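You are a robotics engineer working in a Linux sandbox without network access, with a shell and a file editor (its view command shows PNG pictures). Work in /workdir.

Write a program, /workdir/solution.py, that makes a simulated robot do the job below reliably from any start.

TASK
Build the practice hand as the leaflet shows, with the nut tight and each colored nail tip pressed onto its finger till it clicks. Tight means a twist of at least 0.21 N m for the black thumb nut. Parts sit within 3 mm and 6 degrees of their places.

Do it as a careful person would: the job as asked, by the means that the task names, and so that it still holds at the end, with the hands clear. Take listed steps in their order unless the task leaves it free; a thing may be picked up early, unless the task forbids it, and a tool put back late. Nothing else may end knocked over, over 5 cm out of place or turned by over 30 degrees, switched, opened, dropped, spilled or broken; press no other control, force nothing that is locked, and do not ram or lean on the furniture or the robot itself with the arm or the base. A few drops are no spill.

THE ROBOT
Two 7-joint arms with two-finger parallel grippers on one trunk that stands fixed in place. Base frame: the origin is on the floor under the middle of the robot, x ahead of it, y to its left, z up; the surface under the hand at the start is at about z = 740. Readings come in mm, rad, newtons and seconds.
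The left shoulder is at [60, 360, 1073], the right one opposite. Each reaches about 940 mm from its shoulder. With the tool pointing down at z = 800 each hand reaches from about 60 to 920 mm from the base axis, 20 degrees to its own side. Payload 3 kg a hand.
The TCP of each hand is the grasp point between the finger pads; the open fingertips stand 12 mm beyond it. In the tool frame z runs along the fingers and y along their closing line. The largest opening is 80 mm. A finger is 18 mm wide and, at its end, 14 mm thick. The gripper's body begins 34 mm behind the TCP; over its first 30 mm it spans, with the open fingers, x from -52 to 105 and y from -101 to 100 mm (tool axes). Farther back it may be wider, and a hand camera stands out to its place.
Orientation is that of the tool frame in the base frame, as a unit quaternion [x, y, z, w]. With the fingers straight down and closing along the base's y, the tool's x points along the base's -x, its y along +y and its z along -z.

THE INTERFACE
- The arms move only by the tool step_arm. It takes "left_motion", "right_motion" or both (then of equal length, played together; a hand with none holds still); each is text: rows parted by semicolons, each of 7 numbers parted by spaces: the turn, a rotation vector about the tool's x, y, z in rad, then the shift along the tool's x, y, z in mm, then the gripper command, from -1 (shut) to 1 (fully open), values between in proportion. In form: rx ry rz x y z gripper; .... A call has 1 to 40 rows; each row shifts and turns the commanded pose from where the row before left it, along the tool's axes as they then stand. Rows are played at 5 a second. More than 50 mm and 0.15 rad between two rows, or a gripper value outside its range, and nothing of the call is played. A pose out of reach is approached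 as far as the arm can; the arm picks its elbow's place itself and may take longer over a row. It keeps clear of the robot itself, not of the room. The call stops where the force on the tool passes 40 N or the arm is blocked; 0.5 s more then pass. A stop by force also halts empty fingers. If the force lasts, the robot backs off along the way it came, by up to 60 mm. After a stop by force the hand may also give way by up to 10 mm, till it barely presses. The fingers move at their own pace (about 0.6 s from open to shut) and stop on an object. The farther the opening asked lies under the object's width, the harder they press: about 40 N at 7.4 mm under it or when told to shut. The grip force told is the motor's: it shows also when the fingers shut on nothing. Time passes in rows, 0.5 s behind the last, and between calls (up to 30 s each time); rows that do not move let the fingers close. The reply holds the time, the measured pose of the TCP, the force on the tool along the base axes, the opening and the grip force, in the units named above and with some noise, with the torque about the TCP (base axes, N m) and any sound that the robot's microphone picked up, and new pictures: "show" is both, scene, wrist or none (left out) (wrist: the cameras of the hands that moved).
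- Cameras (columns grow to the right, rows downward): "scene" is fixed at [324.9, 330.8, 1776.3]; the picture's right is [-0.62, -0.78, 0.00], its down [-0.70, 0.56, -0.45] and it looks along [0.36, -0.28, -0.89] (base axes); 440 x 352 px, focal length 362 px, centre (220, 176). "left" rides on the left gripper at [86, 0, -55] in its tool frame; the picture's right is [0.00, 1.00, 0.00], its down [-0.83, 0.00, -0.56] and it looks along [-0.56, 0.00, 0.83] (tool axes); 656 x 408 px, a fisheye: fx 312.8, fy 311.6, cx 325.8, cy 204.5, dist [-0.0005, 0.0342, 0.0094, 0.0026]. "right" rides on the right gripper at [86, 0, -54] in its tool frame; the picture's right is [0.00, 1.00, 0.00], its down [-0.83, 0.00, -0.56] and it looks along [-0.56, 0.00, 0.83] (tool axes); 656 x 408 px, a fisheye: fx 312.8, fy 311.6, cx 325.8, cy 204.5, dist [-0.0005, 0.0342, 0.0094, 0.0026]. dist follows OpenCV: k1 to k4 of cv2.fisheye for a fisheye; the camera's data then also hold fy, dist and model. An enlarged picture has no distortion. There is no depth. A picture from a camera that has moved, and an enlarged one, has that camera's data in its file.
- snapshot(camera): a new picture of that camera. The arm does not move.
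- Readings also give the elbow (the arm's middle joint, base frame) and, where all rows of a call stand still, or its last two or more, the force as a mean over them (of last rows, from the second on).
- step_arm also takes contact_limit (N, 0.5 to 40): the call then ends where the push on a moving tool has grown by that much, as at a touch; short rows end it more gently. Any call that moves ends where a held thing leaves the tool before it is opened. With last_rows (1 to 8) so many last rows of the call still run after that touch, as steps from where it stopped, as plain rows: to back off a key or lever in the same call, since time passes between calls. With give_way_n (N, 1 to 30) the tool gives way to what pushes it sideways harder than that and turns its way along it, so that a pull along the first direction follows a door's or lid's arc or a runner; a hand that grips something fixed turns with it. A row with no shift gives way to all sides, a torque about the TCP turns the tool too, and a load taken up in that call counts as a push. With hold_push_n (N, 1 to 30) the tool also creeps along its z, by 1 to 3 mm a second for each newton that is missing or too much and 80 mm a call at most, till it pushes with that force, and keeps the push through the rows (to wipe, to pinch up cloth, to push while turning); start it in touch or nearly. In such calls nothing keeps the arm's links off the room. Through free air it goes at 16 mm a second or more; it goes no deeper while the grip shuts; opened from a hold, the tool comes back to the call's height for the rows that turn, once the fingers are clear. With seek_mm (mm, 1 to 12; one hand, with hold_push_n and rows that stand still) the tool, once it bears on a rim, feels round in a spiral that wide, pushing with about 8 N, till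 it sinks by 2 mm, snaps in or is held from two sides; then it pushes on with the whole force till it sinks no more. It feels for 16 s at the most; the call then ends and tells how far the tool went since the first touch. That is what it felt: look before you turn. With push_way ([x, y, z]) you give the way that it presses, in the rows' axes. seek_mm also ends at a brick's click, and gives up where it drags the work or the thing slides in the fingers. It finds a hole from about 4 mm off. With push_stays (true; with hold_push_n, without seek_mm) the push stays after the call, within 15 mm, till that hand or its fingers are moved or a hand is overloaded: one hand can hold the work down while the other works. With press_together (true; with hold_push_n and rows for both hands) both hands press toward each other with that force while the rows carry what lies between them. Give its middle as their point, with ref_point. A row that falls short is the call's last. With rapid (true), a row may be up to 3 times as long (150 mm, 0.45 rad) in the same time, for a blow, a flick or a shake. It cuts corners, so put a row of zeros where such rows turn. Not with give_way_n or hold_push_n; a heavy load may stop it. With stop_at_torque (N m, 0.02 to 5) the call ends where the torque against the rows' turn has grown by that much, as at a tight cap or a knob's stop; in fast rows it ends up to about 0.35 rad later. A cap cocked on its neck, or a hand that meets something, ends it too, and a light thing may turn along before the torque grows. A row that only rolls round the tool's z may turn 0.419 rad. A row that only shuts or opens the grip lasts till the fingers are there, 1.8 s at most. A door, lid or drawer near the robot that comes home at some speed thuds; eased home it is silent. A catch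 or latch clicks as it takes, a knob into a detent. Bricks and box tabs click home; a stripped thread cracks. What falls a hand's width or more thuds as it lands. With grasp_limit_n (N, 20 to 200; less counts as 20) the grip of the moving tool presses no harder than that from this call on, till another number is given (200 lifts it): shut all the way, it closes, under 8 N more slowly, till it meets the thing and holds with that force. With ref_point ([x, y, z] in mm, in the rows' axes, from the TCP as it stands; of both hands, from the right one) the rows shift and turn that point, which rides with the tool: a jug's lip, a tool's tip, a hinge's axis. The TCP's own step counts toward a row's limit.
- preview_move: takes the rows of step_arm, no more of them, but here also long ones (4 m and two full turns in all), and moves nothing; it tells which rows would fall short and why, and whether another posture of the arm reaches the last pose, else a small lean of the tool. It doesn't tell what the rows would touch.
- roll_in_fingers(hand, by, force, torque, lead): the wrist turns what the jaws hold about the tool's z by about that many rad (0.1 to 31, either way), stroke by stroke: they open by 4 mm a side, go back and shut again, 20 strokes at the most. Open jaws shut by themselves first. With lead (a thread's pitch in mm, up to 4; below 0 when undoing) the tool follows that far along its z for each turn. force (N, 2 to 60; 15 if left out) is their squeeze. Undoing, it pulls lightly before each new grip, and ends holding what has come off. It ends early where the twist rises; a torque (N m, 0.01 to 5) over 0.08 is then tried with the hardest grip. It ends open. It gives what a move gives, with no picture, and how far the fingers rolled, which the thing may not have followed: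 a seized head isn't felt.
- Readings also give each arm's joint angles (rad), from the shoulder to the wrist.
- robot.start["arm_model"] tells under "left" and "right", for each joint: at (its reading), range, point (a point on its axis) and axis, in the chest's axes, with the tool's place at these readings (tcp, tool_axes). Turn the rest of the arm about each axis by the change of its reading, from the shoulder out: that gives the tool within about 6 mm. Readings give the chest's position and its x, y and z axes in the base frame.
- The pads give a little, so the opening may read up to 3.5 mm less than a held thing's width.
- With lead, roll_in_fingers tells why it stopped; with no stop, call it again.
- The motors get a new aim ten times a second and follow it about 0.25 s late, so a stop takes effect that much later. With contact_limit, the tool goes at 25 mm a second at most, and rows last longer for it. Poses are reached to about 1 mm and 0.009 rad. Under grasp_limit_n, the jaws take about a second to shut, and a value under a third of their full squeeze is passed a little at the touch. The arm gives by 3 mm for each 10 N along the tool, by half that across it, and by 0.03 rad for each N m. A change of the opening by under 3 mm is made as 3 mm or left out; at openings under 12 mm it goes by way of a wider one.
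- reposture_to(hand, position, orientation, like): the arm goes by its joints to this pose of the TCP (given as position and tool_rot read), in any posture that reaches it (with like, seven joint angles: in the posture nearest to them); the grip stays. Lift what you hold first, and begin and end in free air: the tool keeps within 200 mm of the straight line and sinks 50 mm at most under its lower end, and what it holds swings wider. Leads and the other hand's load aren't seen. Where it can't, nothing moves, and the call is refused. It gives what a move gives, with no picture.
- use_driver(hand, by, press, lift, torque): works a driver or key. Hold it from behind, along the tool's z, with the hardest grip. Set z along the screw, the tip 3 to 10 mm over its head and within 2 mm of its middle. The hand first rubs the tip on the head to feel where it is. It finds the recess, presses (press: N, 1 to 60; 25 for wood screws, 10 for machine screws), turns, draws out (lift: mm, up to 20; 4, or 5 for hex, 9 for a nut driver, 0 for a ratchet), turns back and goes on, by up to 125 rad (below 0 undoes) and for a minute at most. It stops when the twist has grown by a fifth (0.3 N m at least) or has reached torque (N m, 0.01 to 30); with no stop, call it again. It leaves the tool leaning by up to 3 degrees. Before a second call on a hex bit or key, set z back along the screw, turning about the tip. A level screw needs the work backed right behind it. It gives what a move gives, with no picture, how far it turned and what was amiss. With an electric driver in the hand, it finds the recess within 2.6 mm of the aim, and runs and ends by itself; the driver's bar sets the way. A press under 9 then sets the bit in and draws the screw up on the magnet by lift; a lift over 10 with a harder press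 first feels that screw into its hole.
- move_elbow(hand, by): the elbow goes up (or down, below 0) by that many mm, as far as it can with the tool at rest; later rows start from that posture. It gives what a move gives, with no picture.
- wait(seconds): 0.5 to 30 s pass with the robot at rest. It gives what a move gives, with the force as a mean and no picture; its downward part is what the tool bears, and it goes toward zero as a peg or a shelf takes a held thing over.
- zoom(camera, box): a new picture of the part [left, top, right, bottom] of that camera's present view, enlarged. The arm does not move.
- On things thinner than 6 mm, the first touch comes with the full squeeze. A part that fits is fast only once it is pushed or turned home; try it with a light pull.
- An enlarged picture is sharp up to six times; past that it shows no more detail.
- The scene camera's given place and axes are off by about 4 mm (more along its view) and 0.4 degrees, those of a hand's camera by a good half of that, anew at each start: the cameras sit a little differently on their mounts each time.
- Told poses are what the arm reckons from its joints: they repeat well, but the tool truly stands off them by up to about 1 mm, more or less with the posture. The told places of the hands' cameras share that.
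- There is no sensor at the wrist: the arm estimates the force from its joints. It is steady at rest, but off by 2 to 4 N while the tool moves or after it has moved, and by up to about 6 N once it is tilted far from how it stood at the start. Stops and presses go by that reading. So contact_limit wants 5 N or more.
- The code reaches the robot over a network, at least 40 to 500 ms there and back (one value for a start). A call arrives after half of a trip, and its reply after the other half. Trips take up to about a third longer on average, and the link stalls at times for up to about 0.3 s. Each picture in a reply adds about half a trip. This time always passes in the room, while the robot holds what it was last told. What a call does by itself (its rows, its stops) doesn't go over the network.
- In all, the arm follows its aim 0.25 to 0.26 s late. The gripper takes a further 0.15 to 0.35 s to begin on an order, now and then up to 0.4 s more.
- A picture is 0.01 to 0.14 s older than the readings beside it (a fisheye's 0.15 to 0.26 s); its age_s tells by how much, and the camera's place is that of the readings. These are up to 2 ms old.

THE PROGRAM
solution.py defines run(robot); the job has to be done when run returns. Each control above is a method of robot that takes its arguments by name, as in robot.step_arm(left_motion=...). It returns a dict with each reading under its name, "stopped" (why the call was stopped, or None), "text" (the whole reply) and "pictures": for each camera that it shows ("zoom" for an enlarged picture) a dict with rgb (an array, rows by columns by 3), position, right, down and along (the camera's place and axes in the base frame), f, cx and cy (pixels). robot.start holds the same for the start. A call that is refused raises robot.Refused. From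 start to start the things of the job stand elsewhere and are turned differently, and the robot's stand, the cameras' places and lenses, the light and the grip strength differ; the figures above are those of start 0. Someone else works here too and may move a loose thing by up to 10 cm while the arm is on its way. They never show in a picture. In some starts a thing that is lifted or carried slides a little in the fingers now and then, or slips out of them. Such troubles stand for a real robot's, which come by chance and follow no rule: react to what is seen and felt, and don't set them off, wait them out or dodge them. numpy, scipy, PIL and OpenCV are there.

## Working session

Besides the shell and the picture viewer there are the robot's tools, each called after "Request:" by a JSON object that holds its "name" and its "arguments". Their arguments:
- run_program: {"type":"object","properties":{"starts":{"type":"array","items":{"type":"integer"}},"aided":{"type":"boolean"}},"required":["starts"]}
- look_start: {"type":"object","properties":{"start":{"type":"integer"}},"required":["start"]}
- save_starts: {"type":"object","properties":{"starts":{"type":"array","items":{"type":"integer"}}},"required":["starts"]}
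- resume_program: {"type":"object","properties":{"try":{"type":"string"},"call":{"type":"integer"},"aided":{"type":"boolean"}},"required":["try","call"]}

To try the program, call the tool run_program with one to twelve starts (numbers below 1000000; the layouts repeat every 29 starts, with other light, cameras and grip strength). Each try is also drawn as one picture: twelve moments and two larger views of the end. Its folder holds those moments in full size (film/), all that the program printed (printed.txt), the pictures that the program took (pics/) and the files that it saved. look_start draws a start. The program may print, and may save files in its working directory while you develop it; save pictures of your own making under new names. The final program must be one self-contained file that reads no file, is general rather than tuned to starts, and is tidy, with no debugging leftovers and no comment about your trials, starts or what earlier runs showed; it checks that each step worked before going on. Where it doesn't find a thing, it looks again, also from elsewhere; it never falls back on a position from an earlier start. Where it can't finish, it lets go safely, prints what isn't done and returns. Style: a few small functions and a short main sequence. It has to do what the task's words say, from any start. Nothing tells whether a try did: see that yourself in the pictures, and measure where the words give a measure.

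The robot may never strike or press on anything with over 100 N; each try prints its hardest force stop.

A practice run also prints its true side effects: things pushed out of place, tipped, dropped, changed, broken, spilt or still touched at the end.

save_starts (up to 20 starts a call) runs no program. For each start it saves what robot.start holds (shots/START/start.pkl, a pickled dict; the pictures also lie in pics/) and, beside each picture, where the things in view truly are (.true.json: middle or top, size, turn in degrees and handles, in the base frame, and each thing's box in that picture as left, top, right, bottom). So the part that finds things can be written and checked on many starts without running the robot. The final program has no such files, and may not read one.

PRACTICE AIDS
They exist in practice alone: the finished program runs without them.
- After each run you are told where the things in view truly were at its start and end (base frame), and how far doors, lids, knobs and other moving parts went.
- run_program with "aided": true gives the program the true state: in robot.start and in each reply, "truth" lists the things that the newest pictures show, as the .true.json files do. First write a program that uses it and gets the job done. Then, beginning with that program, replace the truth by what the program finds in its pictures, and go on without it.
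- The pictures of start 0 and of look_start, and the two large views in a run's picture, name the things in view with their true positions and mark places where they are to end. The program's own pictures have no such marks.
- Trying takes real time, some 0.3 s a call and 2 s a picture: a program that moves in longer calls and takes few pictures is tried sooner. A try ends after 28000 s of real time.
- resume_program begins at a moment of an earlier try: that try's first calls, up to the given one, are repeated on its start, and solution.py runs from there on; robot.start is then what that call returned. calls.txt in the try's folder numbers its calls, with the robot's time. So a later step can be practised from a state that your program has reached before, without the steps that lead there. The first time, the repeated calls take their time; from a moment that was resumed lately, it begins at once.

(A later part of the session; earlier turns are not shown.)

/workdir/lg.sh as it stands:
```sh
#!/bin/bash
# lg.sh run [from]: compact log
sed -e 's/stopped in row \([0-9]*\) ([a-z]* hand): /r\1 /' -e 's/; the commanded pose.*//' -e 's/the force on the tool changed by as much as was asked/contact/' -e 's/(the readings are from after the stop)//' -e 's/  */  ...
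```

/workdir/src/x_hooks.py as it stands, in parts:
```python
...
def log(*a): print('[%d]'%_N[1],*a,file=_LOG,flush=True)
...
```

Request:
{"name": "run_program", "arguments": {"starts": [0,2,3,4,6,7,8,9,10,12,14,19], "aided": true}}

```text
start 0: the program ran to its end; ended at 1067 s after 589 calls; force stops 0; side effects: none; picture: runs/030_start0/film.png
truly, at the start (base frame, mm): practice hand palm middle [651.0, 340.0, 749.0], turned -58.0 degrees; practice hand cover middle [454.0, 380.0, 746.0], turned 32.0 degrees; practice thumb middle [714.0, -290.0, 749.0], turned -86.0 degrees; practice index finger middle [836.0, -197.0, 749.0], turned 58.0 degrees; practice middle finger middle [476.0, 71.0, 749.0], turned 111.0 degrees; practice ring finger middle [648.0, -68.0, 749.0], turned 35.0 degrees; practice little finger middle [518.0, -66.0, 749.0], turned -120.0 degrees; black thumb nut middle [627.0, 461.0, 748.0], turned -142.0 degrees; teal nail tip middle [768.0, 325.0, 762.0], turned -90.0 degrees; red nail tip middle [768.0, 460.0, 762.0], turned -90.0 degrees; pink nail tip middle [768.0, 370.0, 762.0], turned -90.0 degrees; purple nail tip middle [768.0, 280.0, 762.0], turned -90.0 degrees; orange nail tip middle [768.0, 415.0, 762.0], turned -90.0 degrees; leaflet middle [961.0, 100.0, 873.0], turned -75.0 degrees
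truly, at the end (base frame, mm): practice hand palm middle [695.0, 110.0, 771.0], turned -90.0 degrees; practice hand cover middle [695.0, 109.0, 786.0], turned -90.0 degrees; practice thumb middle [673.0, 167.0, 775.0], turned -147.0 degrees; practice index finger middle [622.0, 152.0, 775.0], turned -112.0 degrees; practice middle finger middle [616.0, 123.0, 775.0], turned -95.0 degrees; practice ring finger middle [620.0, 94.0, 775.0], turned -79.0 degrees; practice little finger middle [630.0, 67.0, 775.0], turned -62.0 degrees; black thumb nut middle [743.0, 240.0, 756.0], turned -66.0 degrees; teal nail tip middle [768.0, 325.0, 762.0], turned -90.0 degrees; red nail tip middle [768.0, 460.0, 762.0], turned -90.0 degrees; pink nail tip middle [768.0, 370.0, 762.0], turned -90.0 degrees; purple nail tip middle [768.0, 280.0, 762.0], turned -90.0 degrees; orange nail tip middle [768.0, 415.0, 762.0], turned -90.0 degrees
palm: it slipped out of the jaws; looking for it again
index: it slipped out of the jaws; looking for it again
thumb: something is in the way of the jaws; looking for it again
little: it slipped out of the jaws; looking for it again
nut: it slipped out of the jaws; looking for it again
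FAILED nut Failed('it is nowhere to be seen') @ run:1525 > insist:1389 > build_in:1360 > pick:1224 > find:906

start 2: the program ran to its end; ended at 1130 s after 595 calls; force stops 0; side effects: none; picture: runs/030_start2/film.png
truly, at the start (base frame, mm): practice hand palm middle [631.0, 260.0, 749.0], turned 112.0 degrees; practice hand cover middle [628.0, 445.0, 746.0], turned 23.0 degrees; practice thumb middle [687.0, -191.0, 749.0], turned -88.0 degrees; practice index finger middle [654.0, -418.0, 749.0], turned -76.0 degrees; practice middle finger middle [839.0, -288.0, 749.0], turned -42.0 degrees; practice ring finger middle [660.0, -118.0, 749.0], turned -56.0 degrees; practice little finger middle [645.0, -296.0, 749.0], turned 139.0 degrees; black thumb nut middle [840.0, 479.0, 748.0], turned 25.0 degrees; teal nail tip middle [793.0, 234.0, 762.0], turned -92.0 degrees; red nail tip middle [797.0, 369.0, 762.0], turned -92.0 degrees; pink nail tip middle [794.0, 279.0, 762.0], turned -92.0 degrees; purple nail tip middle [792.0, 189.0, 762.0], turned -92.0 degrees; orange nail tip middle [796.0, 324.0, 762.0], turned -92.0 degrees; leaflet middle [977.0, 16.0, 873.0], turned -84.0 degrees; nail tip holder middle [796.0, 279.0, 751.0], turned -92.0 degrees
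truly, at the end (base frame, mm): practice hand palm middle [437.0, 68.0, 749.0], turned -58.0 degrees; practice hand cover middle [745.0, 10.0, 768.0], turned -90.0 degrees; practice thumb middle [388.0, 104.0, 752.0], turned -114.0 degrees; practice index finger middle [597.0, 63.0, 751.0], turned 94.0 degrees; practice middle finger middle [525.0, -69.0, 749.0], turned -164.0 degrees; practice ring finger middle [351.0, 28.0, 752.0], turned 130.0 degrees; practice little finger middle [394.0, -21.0, 749.0], turned -25.0 degrees; black thumb nut middle [840.0, 479.0, 748.0], turned 25.0 degrees; teal nail tip middle [793.0, 234.0, 762.0], turned -92.0 degrees; red nail tip middle [797.0, 369.0, 762.0], turned -92.0 degrees; pink nail tip middle [794.0, 279.0, 762.0], turned -92.0 degrees; purple nail tip middle [792.0, 189.0, 762.0], turned -92.0 degrees; orange nail tip middle [796.0, 324.0, 762.0], turned -92.0 degrees
thumb: it slipped out of the jaws; looking for it again
thumb: it has been moved; looking for it again
middle: it slipped out of the jaws; looking for it again
cover: it slipped out of the jaws; looking for it again
cover: it has turned in the jaws; looking for it again
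cover: it has not stayed in its seat; looking for it again
cover: it has not stayed in its seat; looking for it again
cover: it has turned in the jaws; looking for it again
cover: it has been moved; looking for it again
cover: it has been moved; looking for it again
cover: it has been moved; looking for it again
cover: it has been moved; looking for it again
cover: it has been moved; looking for it again
cover: it has been moved; looking for it again
cover: it has been moved; looking for it again
FAILED cover Failed('it gets lost again and again') @ run:1525 > insist:1396

start 3: the program ran to its end; ended at 552 s after 241 calls; force stops 0; side effects: none; picture: runs/030_start3/film.png
truly, at the start (base frame, mm): practice hand palm middle [434.0, 287.0, 749.0], turned -8.0 degrees; practice hand cover middle [417.0, 431.0, 746.0], turned 174.0 degrees; practice thumb middle [561.0, -388.0, 749.0], turned 10.0 degrees; practice index finger middle [714.0, -257.0, 749.0], turned 102.0 degrees; practice middle finger middle [469.0, -241.0, 749.0], turned 21.0 degrees; practice ring finger middle [681.0, -133.0, 749.0], turned -8.0 degrees; practice little finger middle [572.0, -232.0, 749.0], turned -7.0 degrees; black thumb nut middle [849.0, 386.0, 748.0], turned 91.0 degrees; teal nail tip middle [675.0, 337.0, 762.0], turned -84.0 degrees; red nail tip middle [662.0, 471.0, 762.0], turned -84.0 degrees; pink nail tip middle [671.0, 381.0, 762.0], turned -84.0 degrees; purple nail tip middle [680.0, 292.0, 762.0], turned -84.0 degrees; orange nail tip middle [666.0, 426.0, 762.0], turned -84.0 degrees; nail tip holder middle [673.0, 382.0, 751.0], turned -84.0 degrees
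truly, at the end (base frame, mm): practice hand palm middle [645.0, 60.0, 771.0], turned -90.0 degrees; practice hand cover middle [577.0, 75.0, 790.0], turned -80.0 degrees; practice thumb middle [623.0, 117.0, 775.0], turned -148.0 degrees; practice index finger middle [573.0, 103.0, 775.0], turned -112.0 degrees; practice middle finger middle [566.0, 74.0, 775.0], turned -97.0 degrees; practice ring finger middle [570.0, 45.0, 775.0], turned -81.0 degrees; practice little finger middle [580.0, 17.0, 775.0], turned -63.0 degrees; black thumb nut middle [849.0, 386.0, 748.0], turned 91.0 degrees; teal nail tip middle [675.0, 337.0, 762.0], turned -84.0 degrees; red nail tip middle [662.0, 471.0, 762.0], turned -84.0 degrees; pink nail tip middle [671.0, 381.0, 762.0], turned -84.0 degrees; purple nail tip middle [680.0, 292.0, 762.0], turned -84.0 degrees; orange nail tip middle [666.0, 426.0, 762.0], turned -84.0 degrees; nail tip holder middle [673.0, 382.0, 751.0], turned -84.0 degrees
ring: it slipped out of the jaws; looking for it again
middle: it slipped out of the jaws; looking for it again
cover: it slipped out of the jaws; looking for it again
FAILED cover Failed('there is no way to get at it') @ run:1525 > insist:1389 > build_in:1360 > pick:1237 > drag_out:1184

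start 4: the program ran to its end; ended at 1385 s after 577 calls; force stops 0; side effects: none; picture: runs/030_start4/film.png
truly, at the start (base frame, mm): practice hand palm middle [627.0, 140.0, 749.0], turned -122.0 degrees; practice hand cover middle [609.0, 302.0, 746.0], turned -154.0 degrees; practice thumb middle [637.0, -228.0, 749.0], turned 166.0 degrees; practice index finger middle [807.0, -131.0, 749.0], turned 35.0 degrees; practice middle finger middle [552.0, -275.0, 749.0], turned 12.0 degrees; practice ring finger middle [794.0, -407.0, 749.0], turned 170.0 degrees; practice little finger middle [515.0, -404.0, 749.0], turned -109.0 degrees; black thumb nut middle [686.0, 440.0, 748.0], turned 108.0 degrees; teal nail tip middle [804.0, 180.0, 762.0], turned -101.0 degrees; red nail tip middle [830.0, 313.0, 762.0], turned -101.0 degrees; pink nail tip middle [813.0, 224.0, 762.0], turned -101.0 degrees; purple nail tip middle [796.0, 136.0, 762.0], turned -101.0 degrees; orange nail tip middle [822.0, 269.0, 762.0], turned -101.0 degrees; nail tip holder middle [815.0, 224.0, 751.0], turned -101.0 degrees
truly, at the end (base frame, mm): practice hand palm middle [695.0, -40.0, 771.0], turned -90.0 degrees; practice hand cover middle [695.0, -40.0, 786.0], turned -90.0 degrees; practice thumb middle [674.0, 17.0, 775.0], turned -149.0 degrees; practice index finger middle [623.0, 3.0, 775.0], turned -112.0 degrees; practice middle finger middle [617.0, -27.0, 775.0], turned -96.0 degrees; practice ring finger middle [620.0, -57.0, 775.0], turned -77.0 degrees; practice little finger middle [630.0, -83.0, 775.0], turned -62.0 degrees; black thumb nut middle [691.0, -40.0, 801.0], turned 50.0 degrees; teal nail tip middle [658.0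, 50.0, 782.0], turned -148.0 degrees; red nail tip middle [582.0, 17.0, 782.0], turned -112.0 degrees; pink nail tip middle [570.0, -22.0, 782.0], turned -96.0 degrees; purple nail tip middle [577.0, -66.0, 782.0], turned -78.0 degrees; orange nail tip middle [596.0, -98.0, 782.0], turned -63.0 degrees
middle: it has been moved; looking for it again
middle: it slipped out of the jaws; looking for it again
red: it slipped out of the jaws; looking for it again
teal: it slipped out of the jaws; looking for it again
orange: it slipped out of the jaws; looking for it again
pink: it slipped out of the jaws; looking for it again

start 6: the program ran to its end; ended at 1219 s after 551 calls; force stops 0; side effects: none; picture: runs/030_start6/film.png
truly, at the start (base frame, mm): practice hand palm middle [847.0, 301.0, 749.0], turned -90.0 degrees; practice hand cover middle [620.0, 372.0, 746.0], turned -56.0 degrees; practice thumb middle [798.0, 111.0, 749.0], turned 46.0 degrees; practice index finger middle [473.0, -44.0, 749.0], turned -62.0 degrees; practice middle finger middle [554.0, -340.0, 749.0], turned 143.0 degrees; practice ring finger middle [588.0, -206.0, 749.0], turned -124.0 degrees; practice little finger middle [786.0, -133.0, 749.0], turned 76.0 degrees; black thumb nut middle [749.0, 438.0, 748.0], turned 171.0 degrees; teal nail tip middle [736.0, 234.0, 762.0], turned -97.0 degrees; red nail tip middle [753.0, 368.0, 762.0], turned -97.0 degrees; pink nail tip middle [741.0, 278.0, 762.0], turned -97.0 degrees; purple nail tip middle [730.0, 189.0, 762.0], turned -97.0 degrees; orange nail tip middle [747.0, 323.0, 762.0], turned -97.0 degrees; nail tip holder middle [743.0, 278.0, 751.0], turned -97.0 degrees; leaflet middle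 [968.0, -84.0, 873.0], turned -84.0 degrees
truly, at the end (base frame, mm): practice hand palm middle [695.0, 10.0, 771.0], turned -89.0 degrees; practice hand cover middle [695.0, 10.0, 786.0], turned -90.0 degrees; practice thumb middle [673.0, 66.0, 775.0], turned -148.0 degrees; practice index finger middle [623.0, 52.0, 775.0], turned -111.0 degrees; practice middle finger middle [616.0, 23.0, 775.0], turned -96.0 degrees; practice ring finger middle [620.0, -8.0, 775.0], turned -77.0 degrees; practice little finger middle [631.0, -35.0, 775.0], turned -61.0 degrees; black thumb nut middle [691.0, 10.0, 801.0], turned 113.0 degrees; teal nail tip middle [657.0, 99.0, 782.0], turned -147.0 degrees; red nail tip middle [582.0, 65.0, 782.0], turned -112.0 degrees; pink nail tip middle [570.0, 27.0, 782.0], turned -96.0 degrees; purple nail tip middle [577.0, -17.0, 782.0], turned -78.0 degrees; orange nail tip middle [597.0, -50.0, 782.0], turned -63.0 degrees
red: it slipped out of the jaws; looking for it again
teal: it slipped out of the jaws; looking for it again
teal: it slipped out of the jaws; looking for it again
teal: it slipped out of the jaws; looking for it again
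teal: it does not go in; looking for it again
teal: it does not go in; looking for it again
orange: it slipped out of the jaws; looking for it again
purple: it slipped out of the jaws; looking for it again
pink: it slipped out of the jaws; looking for it again

start 7: the program ran to its end; ended at 1693 s after 633 calls; force stops 0; side effects: none; picture: runs/030_start7/film.png
truly, at the start (base frame, mm): practice hand palm middle [672.0, 87.0, 749.0], turned -90.0 degrees; practice hand cover middle [763.0, 449.0, 746.0], turned -69.0 degrees; practice thumb middle [817.0, -254.0, 749.0], turned -173.0 degrees; practice index finger middle [486.0, -426.0, 749.0], turned -150.0 degrees; practice middle finger middle [604.0, -272.0, 749.0], turned -11.0 degrees; practice ring finger middle [710.0, -454.0, 749.0], turned 169.0 degrees; practice little finger middle [747.0, -352.0, 749.0], turned -56.0 degrees; black thumb nut middle [447.0, 303.0, 748.0], turned 151.0 degrees; teal nail tip middle [806.0, 108.0, 762.0], turned -74.0 degrees; red nail tip middle [768.0, 238.0, 762.0], turned -74.0 degrees; pink nail tip middle [793.0, 151.0, 762.0], turned -74.0 degrees; purple nail tip middle [818.0, 65.0, 762.0], turned -74.0 degrees; orange nail tip middle [780.0, 194.0, 762.0], turned -74.0 degrees; nail tip holder middle [795.0, 152.0, 751.0], turned -74.0 degrees
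truly, at the end (base frame, mm): practice hand palm middle [695.0, -90.0, 771.0], turned -90.0 degrees; practice hand cover middle [694.0, -91.0, 786.0], turned -90.0 degrees; practice thumb middle [674.0, -32.0, 775.0], turned -150.0 degrees; practice index finger middle [623.0, -46.0, 775.0], turned -112.0 degrees; practice middle finger middle [616.0, -76.0, 775.0], turned -96.0 degrees; practice ring finger middle [620.0, -106.0, 775.0], turned -80.0 degrees; practice little finger middle [630.0, -132.0, 775.0], turned -63.0 degrees; black thumb nut middle [691.0, -90.0, 801.0], turned 99.0 degrees; teal nail tip middle [659.0, 1.0, 782.0], turned -148.0 degrees; red nail tip middle [583.0, -32.0, 782.0], turned -114.0 degrees; pink nail tip middle [570.0, -71.0, 782.0], turned -96.0 degrees; purple nail tip middle [576.0, -113.0, 782.0], turned -80.0 degrees; orange nail tip middle [595.0, -146.0, 782.0], turned -64.0 degrees
palm: something is in the way of the jaws; looking for it again
palm: it slipped out of the jaws; looking for it again
index: it slipped out of the jaws; looking for it again
index: it slipped out of the jaws; looking for it again
little: it slipped out of the jaws; looking for it again
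middle: it slipped out of the jaws; looking for it again
orange: it slipped out of the jaws; looking for it again
orange: it slipped out of the jaws; looking for it again
purple: it slipped out of the jaws; looking for it again
pink: it slipped out of the jaws; looking for it again

start 8: the program ran to its end; ended at 307 s after 260 calls; force stops 0; side effects: none; picture: runs/030_start8/film.png
truly, at the start (base frame, mm): practice hand palm middle [501.0, 100.0, 749.0], turned -15.0 degrees; practice hand cover middle [642.0, 333.0, 746.0], turned 34.0 degrees; practice thumb middle [604.0, -487.0, 749.0], turned -157.0 degrees; practice index finger middle [794.0, -282.0, 749.0], turned 126.0 degrees; practice middle finger middle [706.0, -224.0, 749.0], turned 1.0 degrees; practice ring finger middle [511.0, -308.0, 749.0], turned -137.0 degrees; practice little finger middle [661.0, -360.0, 749.0], turned 6.0 degrees; black thumb nut middle [747.0, 375.0, 748.0], turned 61.0 degrees; teal nail tip middle [794.0, 154.0, 762.0], turned -84.0 degrees; red nail tip middle [780.0, 288.0, 762.0], turned -84.0 degrees; pink nail tip middle [789.0, 198.0, 762.0], turned -84.0 degrees; purple nail tip middle [799.0, 109.0, 762.0], turned -84.0 degrees; orange nail tip middle [785.0, 243.0, 762.0], turned -84.0 degrees; nail tip holder middle [791.0, 199.0, 751.0], turned -84.0 degrees
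truly, at the end (base frame, mm): practice hand palm middle [634.0, -15.0, 774.0], turned -81.0 degrees; practice hand cover middle [642.0, 333.0, 746.0], turned 34.0 degrees; practice thumb middle [604.0, -487.0, 749.0], turned -157.0 degrees; practice index finger middle [794.0, -282.0, 749.0], turned 126.0 degrees; practice middle finger middle [706.0, -224.0, 749.0], turned 1.0 degrees; practice ring finger middle [511.0, -308.0, 749.0], turned -137.0 degrees; practice little finger middle [661.0, -360.0, 749.0], turned 6.0 degrees; black thumb nut middle [747.0, 375.0, 748.0], turned 61.0 degrees; teal nail tip middle [794.0, 154.0, 762.0], turned -84.0 degrees; red nail tip middle [780.0, 288.0, 762.0], turned -84.0 degrees; pink nail tip middle [789.0, 198.0, 762.0], turned -84.0 degrees; purple nail tip middle [799.0, 109.0, 762.0], turned -84.0 degrees; orange nail tip middle [785.0, 243.0, 762.0], turned -84.0 degrees
palm: it slipped out of the jaws; looking for it again
FAILED palm Failed('it is nowhere to be seen') @ run:1525 > insist:1389 > build_in:1360 > pick:1224 > find:906

start 9: the program ran to its end; ended at 1150 s after 559 calls; force stops 0; side effects: none; picture: runs/030_start9/film.png
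truly, at the start (base frame, mm): practice hand palm middle [500.0, 156.0, 749.0], turned 34.0 degrees; practice hand cover middle [464.0, 300.0, 746.0], turned -21.0 degrees; practice thumb middle [467.0, -228.0, 749.0], turned 14.0 degrees; practice index finger middle [640.0, -466.0, 749.0], turned -96.0 degrees; practice middle finger middle [750.0, -168.0, 749.0], turned 14.0 degrees; practice ring finger middle [722.0, -285.0, 749.0], turned 42.0 degrees; practice little finger middle [510.0, -394.0, 749.0], turned -111.0 degrees; black thumb nut middle [626.0, 89.0, 748.0], turned 68.0 degrees; teal nail tip middle [750.0, 152.0, 762.0], turned -99.0 degrees; red nail tip middle [771.0, 286.0, 762.0], turned -99.0 degrees; pink nail tip middle [757.0, 197.0, 762.0], turned -99.0 degrees; purple nail tip middle [744.0, 108.0, 762.0], turned -99.0 degrees; orange nail tip middle [764.0, 241.0, 762.0], turned -99.0 degrees; nail tip holder middle [759.0, 196.0, 751.0], turned -99.0 degrees; leaflet middle [905.0, -161.0, 873.0], turned -90.0 degrees
truly, at the end (base frame, mm): practice hand palm middle [645.0, -90.0, 771.0], turned -90.0 degrees; practice hand cover middle [644.0, -90.0, 786.0], turned -90.0 degrees; practice thumb middle [623.0, -34.0, 775.0], turned -149.0 degrees; practice index finger middle [573.0, -48.0, 775.0], turned -111.0 degrees; practice middle finger middle [566.0, -78.0, 775.0], turned -95.0 degrees; practice ring finger middle [569.0, -106.0, 775.0], turned -80.0 degrees; practice little finger middle [580.0, -134.0, 775.0], turned -63.0 degrees; black thumb nut middle [703.0, 61.0, 756.0], turned -107.0 degrees; teal nail tip middle [750.0, 152.0, 762.0], turned -99.0 degrees; red nail tip middle [771.0, 286.0, 762.0], turned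 -99.0 degrees; pink nail tip middle [757.0, 197.0, 762.0], turned -99.0 degrees; purple nail tip middle [747.0, 112.0, 762.0], turned -158.0 degrees; orange nail tip middle [764.0, 241.0, 762.0], turned -99.0 degrees
palm: it slipped out of the jaws; looking for it again
index: it slipped out of the jaws; looking for it again
cover: it slipped out of the jaws; looking for it again
cover: it slipped out of the jaws; looking for it again
nut: it slipped out of the jaws; looking for it again
FAILED nut Failed('it is nowhere to be seen') @ run:1525 > insist:1389 > build_in:1360 > pick:1224 > find:906

start 10: the program ran to its end; ended at 1306 s after 515 calls; force stops 0; side effects: none; picture: runs/030_start10/film.png
truly, at the start (base frame, mm): practice hand palm middle [498.0, 152.0, 749.0], turned -96.0 degrees; practice hand cover middle [632.0, 358.0, 746.0], turned 167.0 degrees; practice thumb middle [661.0, -223.0, 749.0], turned 146.0 degrees; practice index finger middle [446.0, -338.0, 749.0], turned -103.0 degrees; practice middle finger middle [587.0, -279.0, 749.0], turned -21.0 degrees; practice ring finger middle [535.0, -172.0, 749.0], turned -107.0 degrees; practice little finger middle [773.0, -237.0, 749.0], turned -98.0 degrees; black thumb nut middle [679.0, 141.0, 748.0], turned 73.0 degrees; teal nail tip middle [802.0, 104.0, 762.0], turned -90.0 degrees; red nail tip middle [801.0, 239.0, 762.0], turned -90.0 degrees; pink nail tip middle [801.0, 149.0, 762.0], turned -90.0 degrees; purple nail tip middle [802.0, 59.0, 762.0], turned -90.0 degrees; orange nail tip middle [801.0, 194.0, 762.0], turned -90.0 degrees; nail tip holder middle [803.0, 149.0, 751.0], turned -90.0 degrees; leaflet middle [948.0, -50.0, 873.0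], turned -88.0 degrees
truly, at the end (base frame, mm): practice hand palm middle [645.0, -41.0, 771.0], turned -88.0 degrees; practice hand cover middle [645.0, -41.0, 786.0], turned -90.0 degrees; practice thumb middle [621.0, 15.0, 775.0], turned -145.0 degrees; practice index finger middle [571.0, -2.0, 775.0], turned -107.0 degrees; practice middle finger middle [566.0, -30.0, 775.0], turned -94.0 degrees; practice ring finger middle [571.0, -61.0, 775.0], turned -75.0 degrees; practice little finger middle [582.0, -87.0, 775.0], turned -59.0 degrees; black thumb nut middle [641.0, -40.0, 801.0], turned -167.0 degrees; teal nail tip middle [603.0, 47.0, 782.0], turned -145.0 degrees; red nail tip middle [529.0, 9.0, 782.0], turned -107.0 degrees; pink nail tip middle [519.0, -27.0, 782.0], turned -94.0 degrees; purple nail tip middle [528.0, -72.0, 782.0], turned -76.0 degrees; orange nail tip middle [548.0, -104.0, 782.0], turned -60.0 degrees
thumb: it slipped out of the jaws; looking for it again
ring: it slipped out of the jaws; looking for it again
middle: it slipped out of the jaws; looking for it again
cover: it slipped out of the jaws; looking for it again
nut: it slipped out of the jaws; looking for it again
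teal: it slipped out of the jaws; looking for it again
purple: it slipped out of the jaws; looking for it again

start 12: the program ran to its end; ended at 559 s after 251 calls; force stops 0; side effects: none; picture: runs/030_start12/film.png
truly, at the start (base frame, mm): practice hand palm middle [705.0, 173.0, 749.0], turned 65.0 degrees; practice hand cover middle [633.0, 309.0, 746.0], turned 16.0 degrees; practice thumb middle [716.0, -270.0, 749.0], turned 135.0 degrees; practice index finger middle [798.0, -269.0, 749.0], turned 156.0 degrees; practice middle finger middle [759.0, -396.0, 749.0], turned 82.0 degrees; practice ring finger middle [819.0, -155.0, 749.0], turned 142.0 degrees; practice little finger middle [650.0, -402.0, 749.0], turned 76.0 degrees; black thumb nut middle [736.0, 408.0, 748.0], turned -90.0 degrees; teal nail tip middle [825.0, 200.0, 762.0], turned -91.0 degrees; red nail tip middle [826.0, 335.0, 762.0], turned -91.0 degrees; pink nail tip middle [825.0, 245.0, 762.0], turned -91.0 degrees; purple nail tip middle [824.0, 155.0, 762.0], turned -91.0 degrees; orange nail tip middle [826.0, 290.0, 762.0], turned -91.0 degrees; leaflet middle [1014.0, -77.0, 873.0], turned -93.0 degrees
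truly, at the end (base frame, mm): practice hand palm middle [745.0, -40.0, 771.0], turned -91.0 degrees; practice hand cover middle [745.0, -41.0, 786.0], turned -90.0 degrees; practice thumb middle [724.0, 18.0, 775.0], turned -150.0 degrees; practice index finger middle [674.0, 4.0, 775.0], turned -113.0 degrees; practice middle finger middle [667.0, -25.0, 775.0], turned -97.0 degrees; practice ring finger middle [669.0, -54.0, 775.0], turned -82.0 degrees; practice little finger middle [679.0, -82.0, 775.0], turned -65.0 degrees; black thumb nut middle [792.0, 52.0, 758.0], turned -5.0 degrees; teal nail tip middle [825.0, 200.0, 762.0], turned -91.0 degrees; red nail tip middle [826.0, 335.0, 762.0], turned -91.0 degrees; pink nail tip middle [825.0, 245.0, 762.0], turned -91.0 degrees; purple nail tip middle [824.0, 155.0, 762.0], turned -91.0 degrees; orange nail tip middle [826.0, 290.0, 762.0], turned -91.0 degrees
palm: something is in the way of the jaws; looking for it again
nut: it slipped out of the jaws; looking for it again
nut: it slipped out of the jaws; looking for it again
FAILED nut Failed('there is no way to get at it') @ run:1525 > insist:1389 > build_in:1360 > pick:1237 > drag_out:1184

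start 14: the program ran to its end; ended at 1487 s after 663 calls; force stops 0; side effects: none; picture: runs/030_start14/film.png
truly, at the start (base frame, mm): practice hand palm middle [607.0, 259.0, 749.0], turned 14.0 degrees; practice hand cover middle [438.0, 384.0, 746.0], turned 132.0 degrees; practice thumb middle [473.0, -66.0, 749.0], turned 177.0 degrees; practice index finger middle [661.0, -283.0, 749.0], turned -173.0 degrees; practice middle finger middle [647.0, -105.0, 749.0], turned -65.0 degrees; practice ring finger middle [571.0, -396.0, 749.0], turned 153.0 degrees; practice little finger middle [799.0, -179.0, 749.0], turned 29.0 degrees; black thumb nut middle [806.0, 158.0, 748.0], turned 168.0 degrees; teal nail tip middle [734.0, 291.0, 762.0], turned -99.0 degrees; red nail tip middle [756.0, 424.0, 762.0], turned -99.0 degrees; pink nail tip middle [741.0, 335.0, 762.0], turned -99.0 degrees; purple nail tip middle [727.0, 247.0, 762.0], turned -99.0 degrees; orange nail tip middle [748.0, 380.0, 762.0], turned -99.0 degrees; nail tip holder middle [743.0, 335.0, 751.0], turned -99.0 degrees; leaflet middle [982.0, -35.0, 873.0], turned -88.0 degrees
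truly, at the end (base frame, mm): practice hand palm middle [695.0, 60.0, 771.0], turned -90.0 degrees; practice hand cover middle [694.0, 60.0, 786.0], turned -90.0 degrees; practice thumb middle [674.0, 117.0, 775.0], turned -149.0 degrees; practice index finger middle [623.0, 102.0, 775.0], turned -112.0 degrees; practice middle finger middle [617.0, 73.0, 775.0], turned -96.0 degrees; practice ring finger middle [620.0, 44.0, 775.0], turned -80.0 degrees; practice little finger middle [630.0, 16.0, 775.0], turned -63.0 degrees; black thumb nut middle [691.0, 60.0, 801.0], turned 140.0 degrees; teal nail tip middle [658.0, 149.0, 782.0], turned -148.0 degrees; red nail tip middle [582.0, 116.0, 782.0], turned -112.0 degrees; pink nail tip middle [570.0, 78.0, 782.0], turned -96.0 degrees; purple nail tip middle [576.0, 38.0, 782.0], turned -81.0 degrees; orange nail tip middle [595.0, 2.0, 782.0], turned -64.0 degrees
nut: it slipped out of the jaws; looking for it again
nut: it has been moved; looking for it again
little: it slipped out of the jaws; looking for it again
ring: it slipped out of the jaws; looking for it again
cover: it slipped out of the jaws; looking for it again
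teal: it slipped out of the jaws; looking for it again
orange: it slipped out of the jaws; looking for it again
purple: it slipped out of the jaws; looking for it again

start 19: the program ran to its end; ended at 1191 s after 498 calls; force stops 0; side effects: none; picture: runs/030_start19/film.png
truly, at the start (base frame, mm): practice hand palm middle [471.0, 89.0, 749.0], turned -131.0 degrees; practice hand cover middle [794.0, 457.0, 746.0], turned 167.0 degrees; practice thumb middle [792.0, -291.0, 749.0], turned -28.0 degrees; practice index finger middle [724.0, -475.0, 749.0], turned -128.0 degrees; practice middle finger middle [461.0, -392.0, 749.0], turned 14.0 degrees; practice ring finger middle [632.0, -192.0, 749.0], turned 134.0 degrees; practice little finger middle [621.0, -290.0, 749.0], turned -149.0 degrees; black thumb nut middle [605.0, 301.0, 748.0], turned 112.0 degrees; teal nail tip middle [761.0, 160.0, 762.0], turned -94.0 degrees; red nail tip middle [769.0, 295.0, 762.0], turned -94.0 degrees; pink nail tip middle [764.0, 205.0, 762.0], turned -94.0 degrees; purple nail tip middle [758.0, 115.0, 762.0], turned -94.0 degrees; orange nail tip middle [766.0, 250.0, 762.0], turned -94.0 degrees; leaflet middle [942.0, -114.0, 873.0], turned -87.0 degrees; nail tip holder middle [765.0, 205.0, 751.0], turned -94.0 degrees
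truly, at the end (base frame, mm): practice hand palm middle [695.0, -40.0, 771.0], turned -91.0 degrees; practice hand cover middle [695.0, -40.0, 786.0], turned -90.0 degrees; practice thumb middle [674.0, 17.0, 775.0], turned -150.0 degrees; practice index finger middle [623.0, 3.0, 775.0], turned -111.0 degrees; practice middle finger middle [616.0, -26.0, 775.0], turned -96.0 degrees; practice ring finger middle [619.0, -55.0, 775.0], turned -81.0 degrees; practice little finger middle [629.0, -83.0, 775.0], turned -62.0 degrees; black thumb nut middle [691.0, -40.0, 801.0], turned 63.0 degrees; teal nail tip middle [658.0, 50.0, 782.0], turned -149.0 degrees; red nail tip middle [582.0, 17.0, 782.0], turned -113.0 degrees; pink nail tip middle [569.0, -21.0, 782.0], turned -97.0 degrees; purple nail tip middle [576.0, -61.0, 782.0], turned -82.0 degrees; orange nail tip middle [588.0, -88.0, 775.0], turned -124.0 degrees
palm: something is in the way of the jaws; looking for it again
thumb: it slipped out of the jaws; looking for it again
ring: it slipped out of the jaws; looking for it again
cover: it slipped out of the jaws; looking for it again
teal: it slipped out of the jaws; looking for it again
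orange: it slipped out of the jaws; looking for it again
FAILED orange Failed('there is no way to get at it') @ run:1525 > insist:1389 > build_in:1360 > pick:1237 > drag_out:1184
pink: it slipped out of the jaws; looking for it again
```

```bash
cd /workdir; cat > after.sh <<'E'
#!/bin/bash
# after.sh run pattern n : log after the last match
n=$(grep -n "$2" runs/$1/log.txt | tail -1 | cut -d: -f1); ./lg.sh $1 $n | head -${3:-40} | cut -c1-180
E
chmod +x after.sh; for a in "0 nut" "9 nut" "12 nut" "8 palm" "3 cover" "19 orange"; do set -- $a; echo "#### $a"; ./after.sh 030_start$1 "INJECT $2" 22; done
```

```text
#### 0 nut
[375] INJECT nut far 6 [690.69 115.98 830.77 0.21 0.42 98.55]
[376] LOST nut it slipped out of the jaws
[381] best v96 nut of 1 at [725.66 234.99 765.87 4.98 -1.49 132.51] sup 0.33
[381] best v96 nut of 1 at [724.93 235.16 766.8 -0.58 -10.65 131.78] sup 0.32
[382] best v97 nut of 1 at [645.75 167.86 770.99 -17.94 -13.37 47.89] sup 0.18
[382] best v97 nut of 1 at [644.61 167.97 773.18 -17.51 -14.51 48.04] sup 0.20
[383] best v98 nut of 1 at [ 803.55 175.55 802.2 8.83 4.15 -131.87] sup 0.41
[383] best v98 nut of 1 at [ 802.76 175.69 802.66 8.85 4.37 -132.21] sup 0.41
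[393] best v99 nut of 1 at [598.19 40.61 764.06 7.66 -3.41 74.04] sup 0.37
[393] best v99 nut of 1 at [598.12 40.4 764.11 7.28 -4.44 74.19] sup 0.38
[394] best v100 nut of 1 at [537.64 31.35 799.94 -9.51 -0.39 119.76] sup 0.24
[394] best v100 nut of 1 at [537.47 31.13 800.71 -9.96 -2.81 120.21] sup 0.26
[395] best v101 nut of 1 at [ 623.43 40.27 785.15 5.68 -31.01 -172.44] sup 0.34
[395] best v101 nut of 1 at [ 623.55 40.42 785. 5.8 -30.84 -172.33] sup 0.35
[400] best v102 nut of 1 at [ 355.99 -655.53 795.32 4.77 4.05 2.3 ] sup 0.18
[400] best v102 nut of 1 at [ 355.84 -655.51 795.36 5.64 6.75 2.76] sup 0.19
[401] best v103 nut of 1 at [ 351.68 -544.49 739.31 -12.98 -18.58 121.94] sup 0.21
[401] best v103 nut of 1 at [ 350.26 -546.08 742.6 -6.78 -12.97 123.01] sup 0.26
[402] best v104 nut of 1 at [ 512.98 -545.4 743.79 9.81 21.29 119.16] sup 0.19
[402] best v104 nut of 1 at [ 511.99 -546.31 742.18 18.01 32.09 116.74] sup 0.24
[407] best v105 nut of 1 at [ 875.65 -53.1 789.66 19.99 -4.91 -126.03] sup 0.32
[407] best v105 nut of 1 at [ 875.31 -53.26 790.12 20.47 -4.45 -126.32] sup 0.34
#### 9 nut
[340] INJECT nut far 73 [625.79 -17.19 804.26 -0.27 0.23 52.71]
[341] LOST nut it slipped out of the jaws
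[347] best v89 nut of 1 at [693.99 51.73 758.08 0.68 5.38 71.77] sup 0.25
[347] best v89 nut of 1 at [694.79 51.24 758.58 -0.34 9.31 71.52] sup 0.22
[348] best v90 nut of 1 at [587.28 -30.76 767.37 14.24 6.33 48.11] sup 0.24
[348] best v90 nut of 1 at [586.53 -29.11 767.85 10.84 8.61 48.47] sup 0.20
[349] best v91 nut of 1 at [ 524.14 -138.69 764.75 17.35 2.41 -15.76] sup 0.17
[349] best v91 nut of 1 at [ 524.33 -142.2 770.33 23.66 3.29 -15.42] sup 0.17
[355] best v92 nut of 1 at [687.02 66.9 761.28 -24.6 -8.14 51. ] sup 0.35
[355] best v92 nut of 1 at [686.95 66.75 761.44 -25.22 -8.1 50.95] sup 0.36
[356] best v93 nut of 1 at [ 598.69 8.65 766.75 15.95 -20.62 -122. ] sup 0.24
[356] best v93 nut of 1 at [ 598.65 8.7 766.82 18.6 -21.45 -121.66] sup 0.25
[357] best v94 nut of 1 at [ 554.06 -15.96 757.75 14.13 -13.48 -144.07] sup 0.19
[357] best v94 nut of 1 at [ 554.13 -16.25 757.52 14.8 -13.76 -144.83] sup 0.21
[362] best v95 nut of 1 at [684.12 69.51 763.32 -24.02 -2.86 74.36] sup 0.28
[362] best v95 nut of 1 at [684.28 68.59 763.35 -26.05 -1.32 73.82] sup 0.35
[363] best v96 nut of 1 at [709.06 55.54 739.9 -0.1 -5.84 -99.45] sup 0.34
[363] best v96 nut of 1 at [708.9 54.98 740.05 -5.74 -6.3 -99.76] sup 0.36
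[364] best v97 nut of 1 at [546.04 -9.04 767.52 -19.04 8.56 -41.92] sup 0.23
[364] best v97 nut of 1 at [548.73 -8.09 763.26 -5.03 1.66 -42.4 ] sup 0.16
[375] best v98 nut of 1 at [909.18 68.54 733.78 -1.54 -25.11 146.25] sup 0.11
[375] best v98 nut of 1 at [909. 66.19 736.53 6.79 -57.9 139.98] sup 0.27
#### 12 nut
[220] INJECT nut far 44 [727.11 5.63 816.08 0.09 -0.08 56.68]
[221] LOST nut it slipped out of the jaws
[227] best v62 nut of 1 at [780.02 30.21 753.45 0.16 2.44 46.76] sup 0.54
[227] best v62 nut of 1 at [780.78 30.81 752.63 0.19 2.26 46.58] sup 0.56
[227] best v62 nut of 1 at [782.17 31.95 751.11 0. 0. 46.33] sup 0.54
[228] best v63 nut of 1 at [689.68 25.92 763.45 4.09 21.79 142.25] sup 0.25
[228] best v63 nut of 1 at [689.7 25.5 763.13 4.46 23.31 142.24] sup 0.21
[229] best v64 nut of 1 at [796.11 41.32 737.45 2.83 1.6 -95.96] sup 0.54
[229] best v64 nut of 1 at [796.2 41.76 737.46 -8.36 1.88 -95.53] sup 0.66
[231] fit v65 nut moved [ 3.96 0.45 -0.21 0.33 2.08 0.07] at [796.24 37.76 737.51 -6.37 3.17 -95.61] sup 0.63
[231] gap 5.9 [0.33 2.08 0.07]
[231] EXAMINE nut [786.69 35.25 748.01 -8.36 1.88 -95.53] sup 0.66 0.63
[231] TRUTH nut mine-true [ 0.61 -0.23 -2.06] yaw 177.3 tilt 180 true [787.0, 36.0, 758.0] -3.0 [750.0, 766.0]
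[231] TRANSFER nut left roll 0 grip [ -1.37 -0.5 14.85 2.09 -11.88 19.93] there [ 1.2 -0.64 4.81 0. -0. 0. ] open 39
[234] fit v66 nut moved [-2.09 -0.93 -0.29 0. -0. 0.06] at [785.93 37.4 747.67 -8.36 1.88 -95.47] sup 0.62
[236] left cl9 t 533.2 [786.9, 39.5, 767.8] F [-0.2, 0.0, 0.3] w 39.0 STOP None {}
[237] fit v67 nut moved [ 1.27 0.76 -0.74 0. 0. 0.17] at [786.48 36.01 746.94 -8.35 1.89 -95.3 ] sup 0.57
[237] TRUTH nut mine-true [ 0.4 0.53 -3.13] yaw 177.5 tilt 180 true [787.0, 36.0, 758.0] -3.0 [750.0, 766.0]
[237] correct [ 0.92 -1.12 -1.19]
[238] left cl7 t 534.9 [787.1, 38.3, 766.6] F [-0.4, 0.4, 0.4] w 39.0 STOP None {}
[240] ASIDE nut [700. 130.34 740.08 -0. -0. -90. ] roll 0 drop 0.0
[241] left {} t 539.6 [773.5, 40.4, 824.1] F [-0.8, 0.5, 0.5] w 0.0 STOP r5 the held thing left the tool
#### 8 palm
[44] INJECT palm far 36 [631.7 -8.6 815.31 -0.46 0. 7.34]
[45] LOST palm it slipped out of the jaws
[51] best v15 palm of 1 at [630.58 -16.63 765.51 0.1 3.64 8.8 ] sup 0.99
[51] best v15 palm of 1 at [630.6 -16.6 765.47 0.12 3.64 8.8 ] sup 0.99
[51] best v15 palm of 1 at [631.82 -17.1 767.78 0. 0. 7.95] sup 0.55
[52] best v16 palm of 1 at [604.4 -30.41 788.52 -7.16 -4.13 1.26] sup 0.28
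[52] best v16 palm of 1 at [604.39 -31.96 788.66 -11.3 -4.67 2.69] sup 0.28
[53] best v17 palm of 1 at [ 669.73 -19.07 750.08 12.93 11.69 -164.41] sup 0.32
[53] best v17 palm of 1 at [ 669.51 -19.4 750.33 17.04 11.12 -164.76] sup 0.29
[63] best v18 palm of 1 at [580.22 23.07 789.46 -14.54 7.13 -0.6 ] sup 0.25
[63] best v18 palm of 1 at [579.56 22.75 786.34 -15.62 11.1 1.39] sup 0.29
[64] best v19 palm of 1 at [603.09 11.41 762.31 0.15 -10.71 7.98] sup 0.25
[64] best v19 palm of 1 at [604.52 12.52 762.93 0.32 -9.42 7.99] sup 0.24
[69] best v20 palm of 1 at [578.94 -7.74 781.59 3.31 15.31 89.19] sup 0.23
[69] best v20 palm of 1 at [578.81 -7.37 781.41 0.74 11.56 93.43] sup 0.26
[70] best v21 palm of 1 at [571.64 252.6 797.55 18.14 15.4 154.38] sup 0.10
[70] best v21 palm of 1 at [573.85 253.14 806.87 5.64 22.22 152.41] sup 0.19
[71] best v22 palm of 1 at [604.5 0.92 759.55 -12.46 -4.48 1.31] sup 0.18
[71] best v22 palm of 1 at [604.41 1.53 759.72 -11.61 -2.53 -0.6 ] sup 0.23
[76] best v23 palm of 1 at [566.76 10.99 790.63 -6.92 -12.97 -5.2 ] sup 0.22
[76] best v23 palm of 1 at [566.96 10.57 790.32 -7.1 -12.95 -5.43] sup 0.22
[77] best v24 palm of 1 at [582.59 -16.61 772.35 -18.58 -34.22 91.87] sup 0.26
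#### 3 cover
[230] INJECT cover far 14 [587.56 71.31 816.55 -0.11 -0.57 7.8 ]
[231] LOST cover it slipped out of the jaws
[236] best v61 cover of 1 at [558.51 69.18 772.56 1.41 13.53 -81.63] sup 0.39
[236] best v61 cover of 1 at [558.47 69.17 772.53 1.36 13.62 -81.64] sup 0.37
[237] best v62 cover of 1 at [637.96 60.15 774.26 0.07 -0.9 0.07] sup 0.46
[237] best v62 cover of 1 at [638.79 61.24 775.46 0.81 1.58 -0.89] sup 0.50
[237] best v62 cover of 1 at [637.48 60.99 775.32 -0. 0. -0.6 ] sup 0.51
[238] best v63 cover of 1 at [574.34 38.19 746.23 2.84 -2.37 -89.32] sup 0.00
[238] best v63 cover of 1 at [574.35 38.21 746.2 2.83 -2.37 -89.25] sup 0.00
[238] best v63 cover of 1 at [574.63 37.72 750.94 0. -0. -89.74] sup 0.61
[240] fit v64 cover moved [ 2.4 1.29 2.61 -0.77 -3.67 -0.45] at [575.94 35.33 753.56 -3.49 -2.29 -90.16] sup 0.59
[240] gap 5.1 [-0.77 -3.67 -0.45]
[240] EXAMINE cover [577.39 34.66 745.41 0. -0. -89.74] sup 0.61 0.59
[240] TRUTH cover mine-true [ 0.41 -44.34 -38.09] yaw -99.7 tilt 0 true [577.0, 75.0, 790.0] -80.0 [783.0, 796.0]
[240] EXC Failed('there is no way to get at it') @ run:1525 > insist:1389 > build_in:1360 > pick:1237 > drag_out:1184
#### 19 orange
[420] INJECT orange far 19 [580.07 -87.49 805.56 -0.35 -1.15 24.71]
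[421] LOST orange it slipped out of the jaws
[427] best v111 orange of 12 at [ 583.18 -88.28 769.57 -28.35 -2.96 -120.12] sup 0.72
[427] best v111 orange of 12 at [584.08 -85.1 777.81 -6.45 170.19 -24.16] sup 0.74
[427] best v111 orange of 1 at [ 582.19 -88.2 768.52 -37.29 12.48 -121.34] sup 0.79
[427] best v111 orange of 1 at [584.24 -84.91 777.4 -5.49 169.46 -23.78] sup 0.74
[427] socket 0.77
[429] fit v112 orange moved [-2.04 0.29 -0.46 -1.6 1.89 -2.03] at [ 583.11 -86.78 767.27 -36.71 14.68 -123.99] sup 0.83
[429] gap 17.7 [-1.6 1.89 -2.03]
[429] EXAMINE orange [ 583.73 -87.03 766.03 -37.29 12.48 -121.34] sup 0.79 0.83
[429] TRUTH orange mine-true [-0.2 4.46 -9.12] yaw -101.2 tilt 136 true [589.0, -86.0, 776.0] -114.0 [764.0, 789.0]
[429] EXC Failed('there is no way to get at it') @ run:1525 > insist:1389 > build_in:1360 > pick:1237 > drag_out:1184
[429] ===== build_in purple
[433] best v113 purple of 12 at [764.27 114.75 758. 0. -0. -3.03] sup 0.97
[435] fit v114 purple moved [-0.08 0.32 0.33 -0. -0. -0.31] at [764.21 115.07 758.33 0. -0. -3.34] sup 1.00
[437] left cl9 t 1066.0 [760.7, 114.6, 769.9] F [-0.9, -2.1, 0.6] w 29.4 STOP None {}
[438] fit v115 purple moved [-0.29 0.08 0.3 -0. 0. 0.08] at [763.92 115.16 758.63 0. -0. -3.27] sup 0.98
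[438] TRUTH purple mine-true [-0.55 0.53 0.46] yaw 0.7 tilt 0 true [758.0, 115.0, 762.0] -94.0 [758.0, 765.0]
[438] correct [0.22 0.74 1.23]
[439] left cl7 t 1067.6 [761.4, 115.7, 771.7] F [-1.1, -2.5, -0.5] w 29.4 STOP None {}
[443] fit v116 stand moved [ 0.24 -0.14 -0.15 0. 0. -0.02] at [691.24 -39.73 762.55 -0.04 -0.06 -0.04] sup 0.96
[443] fit v116 ring moved [-0.1 0.07 0.4 0. -0.02 0.23] at [644.73 -49.05 766.9 0.15 0.11 8.94] sup 0.81
```

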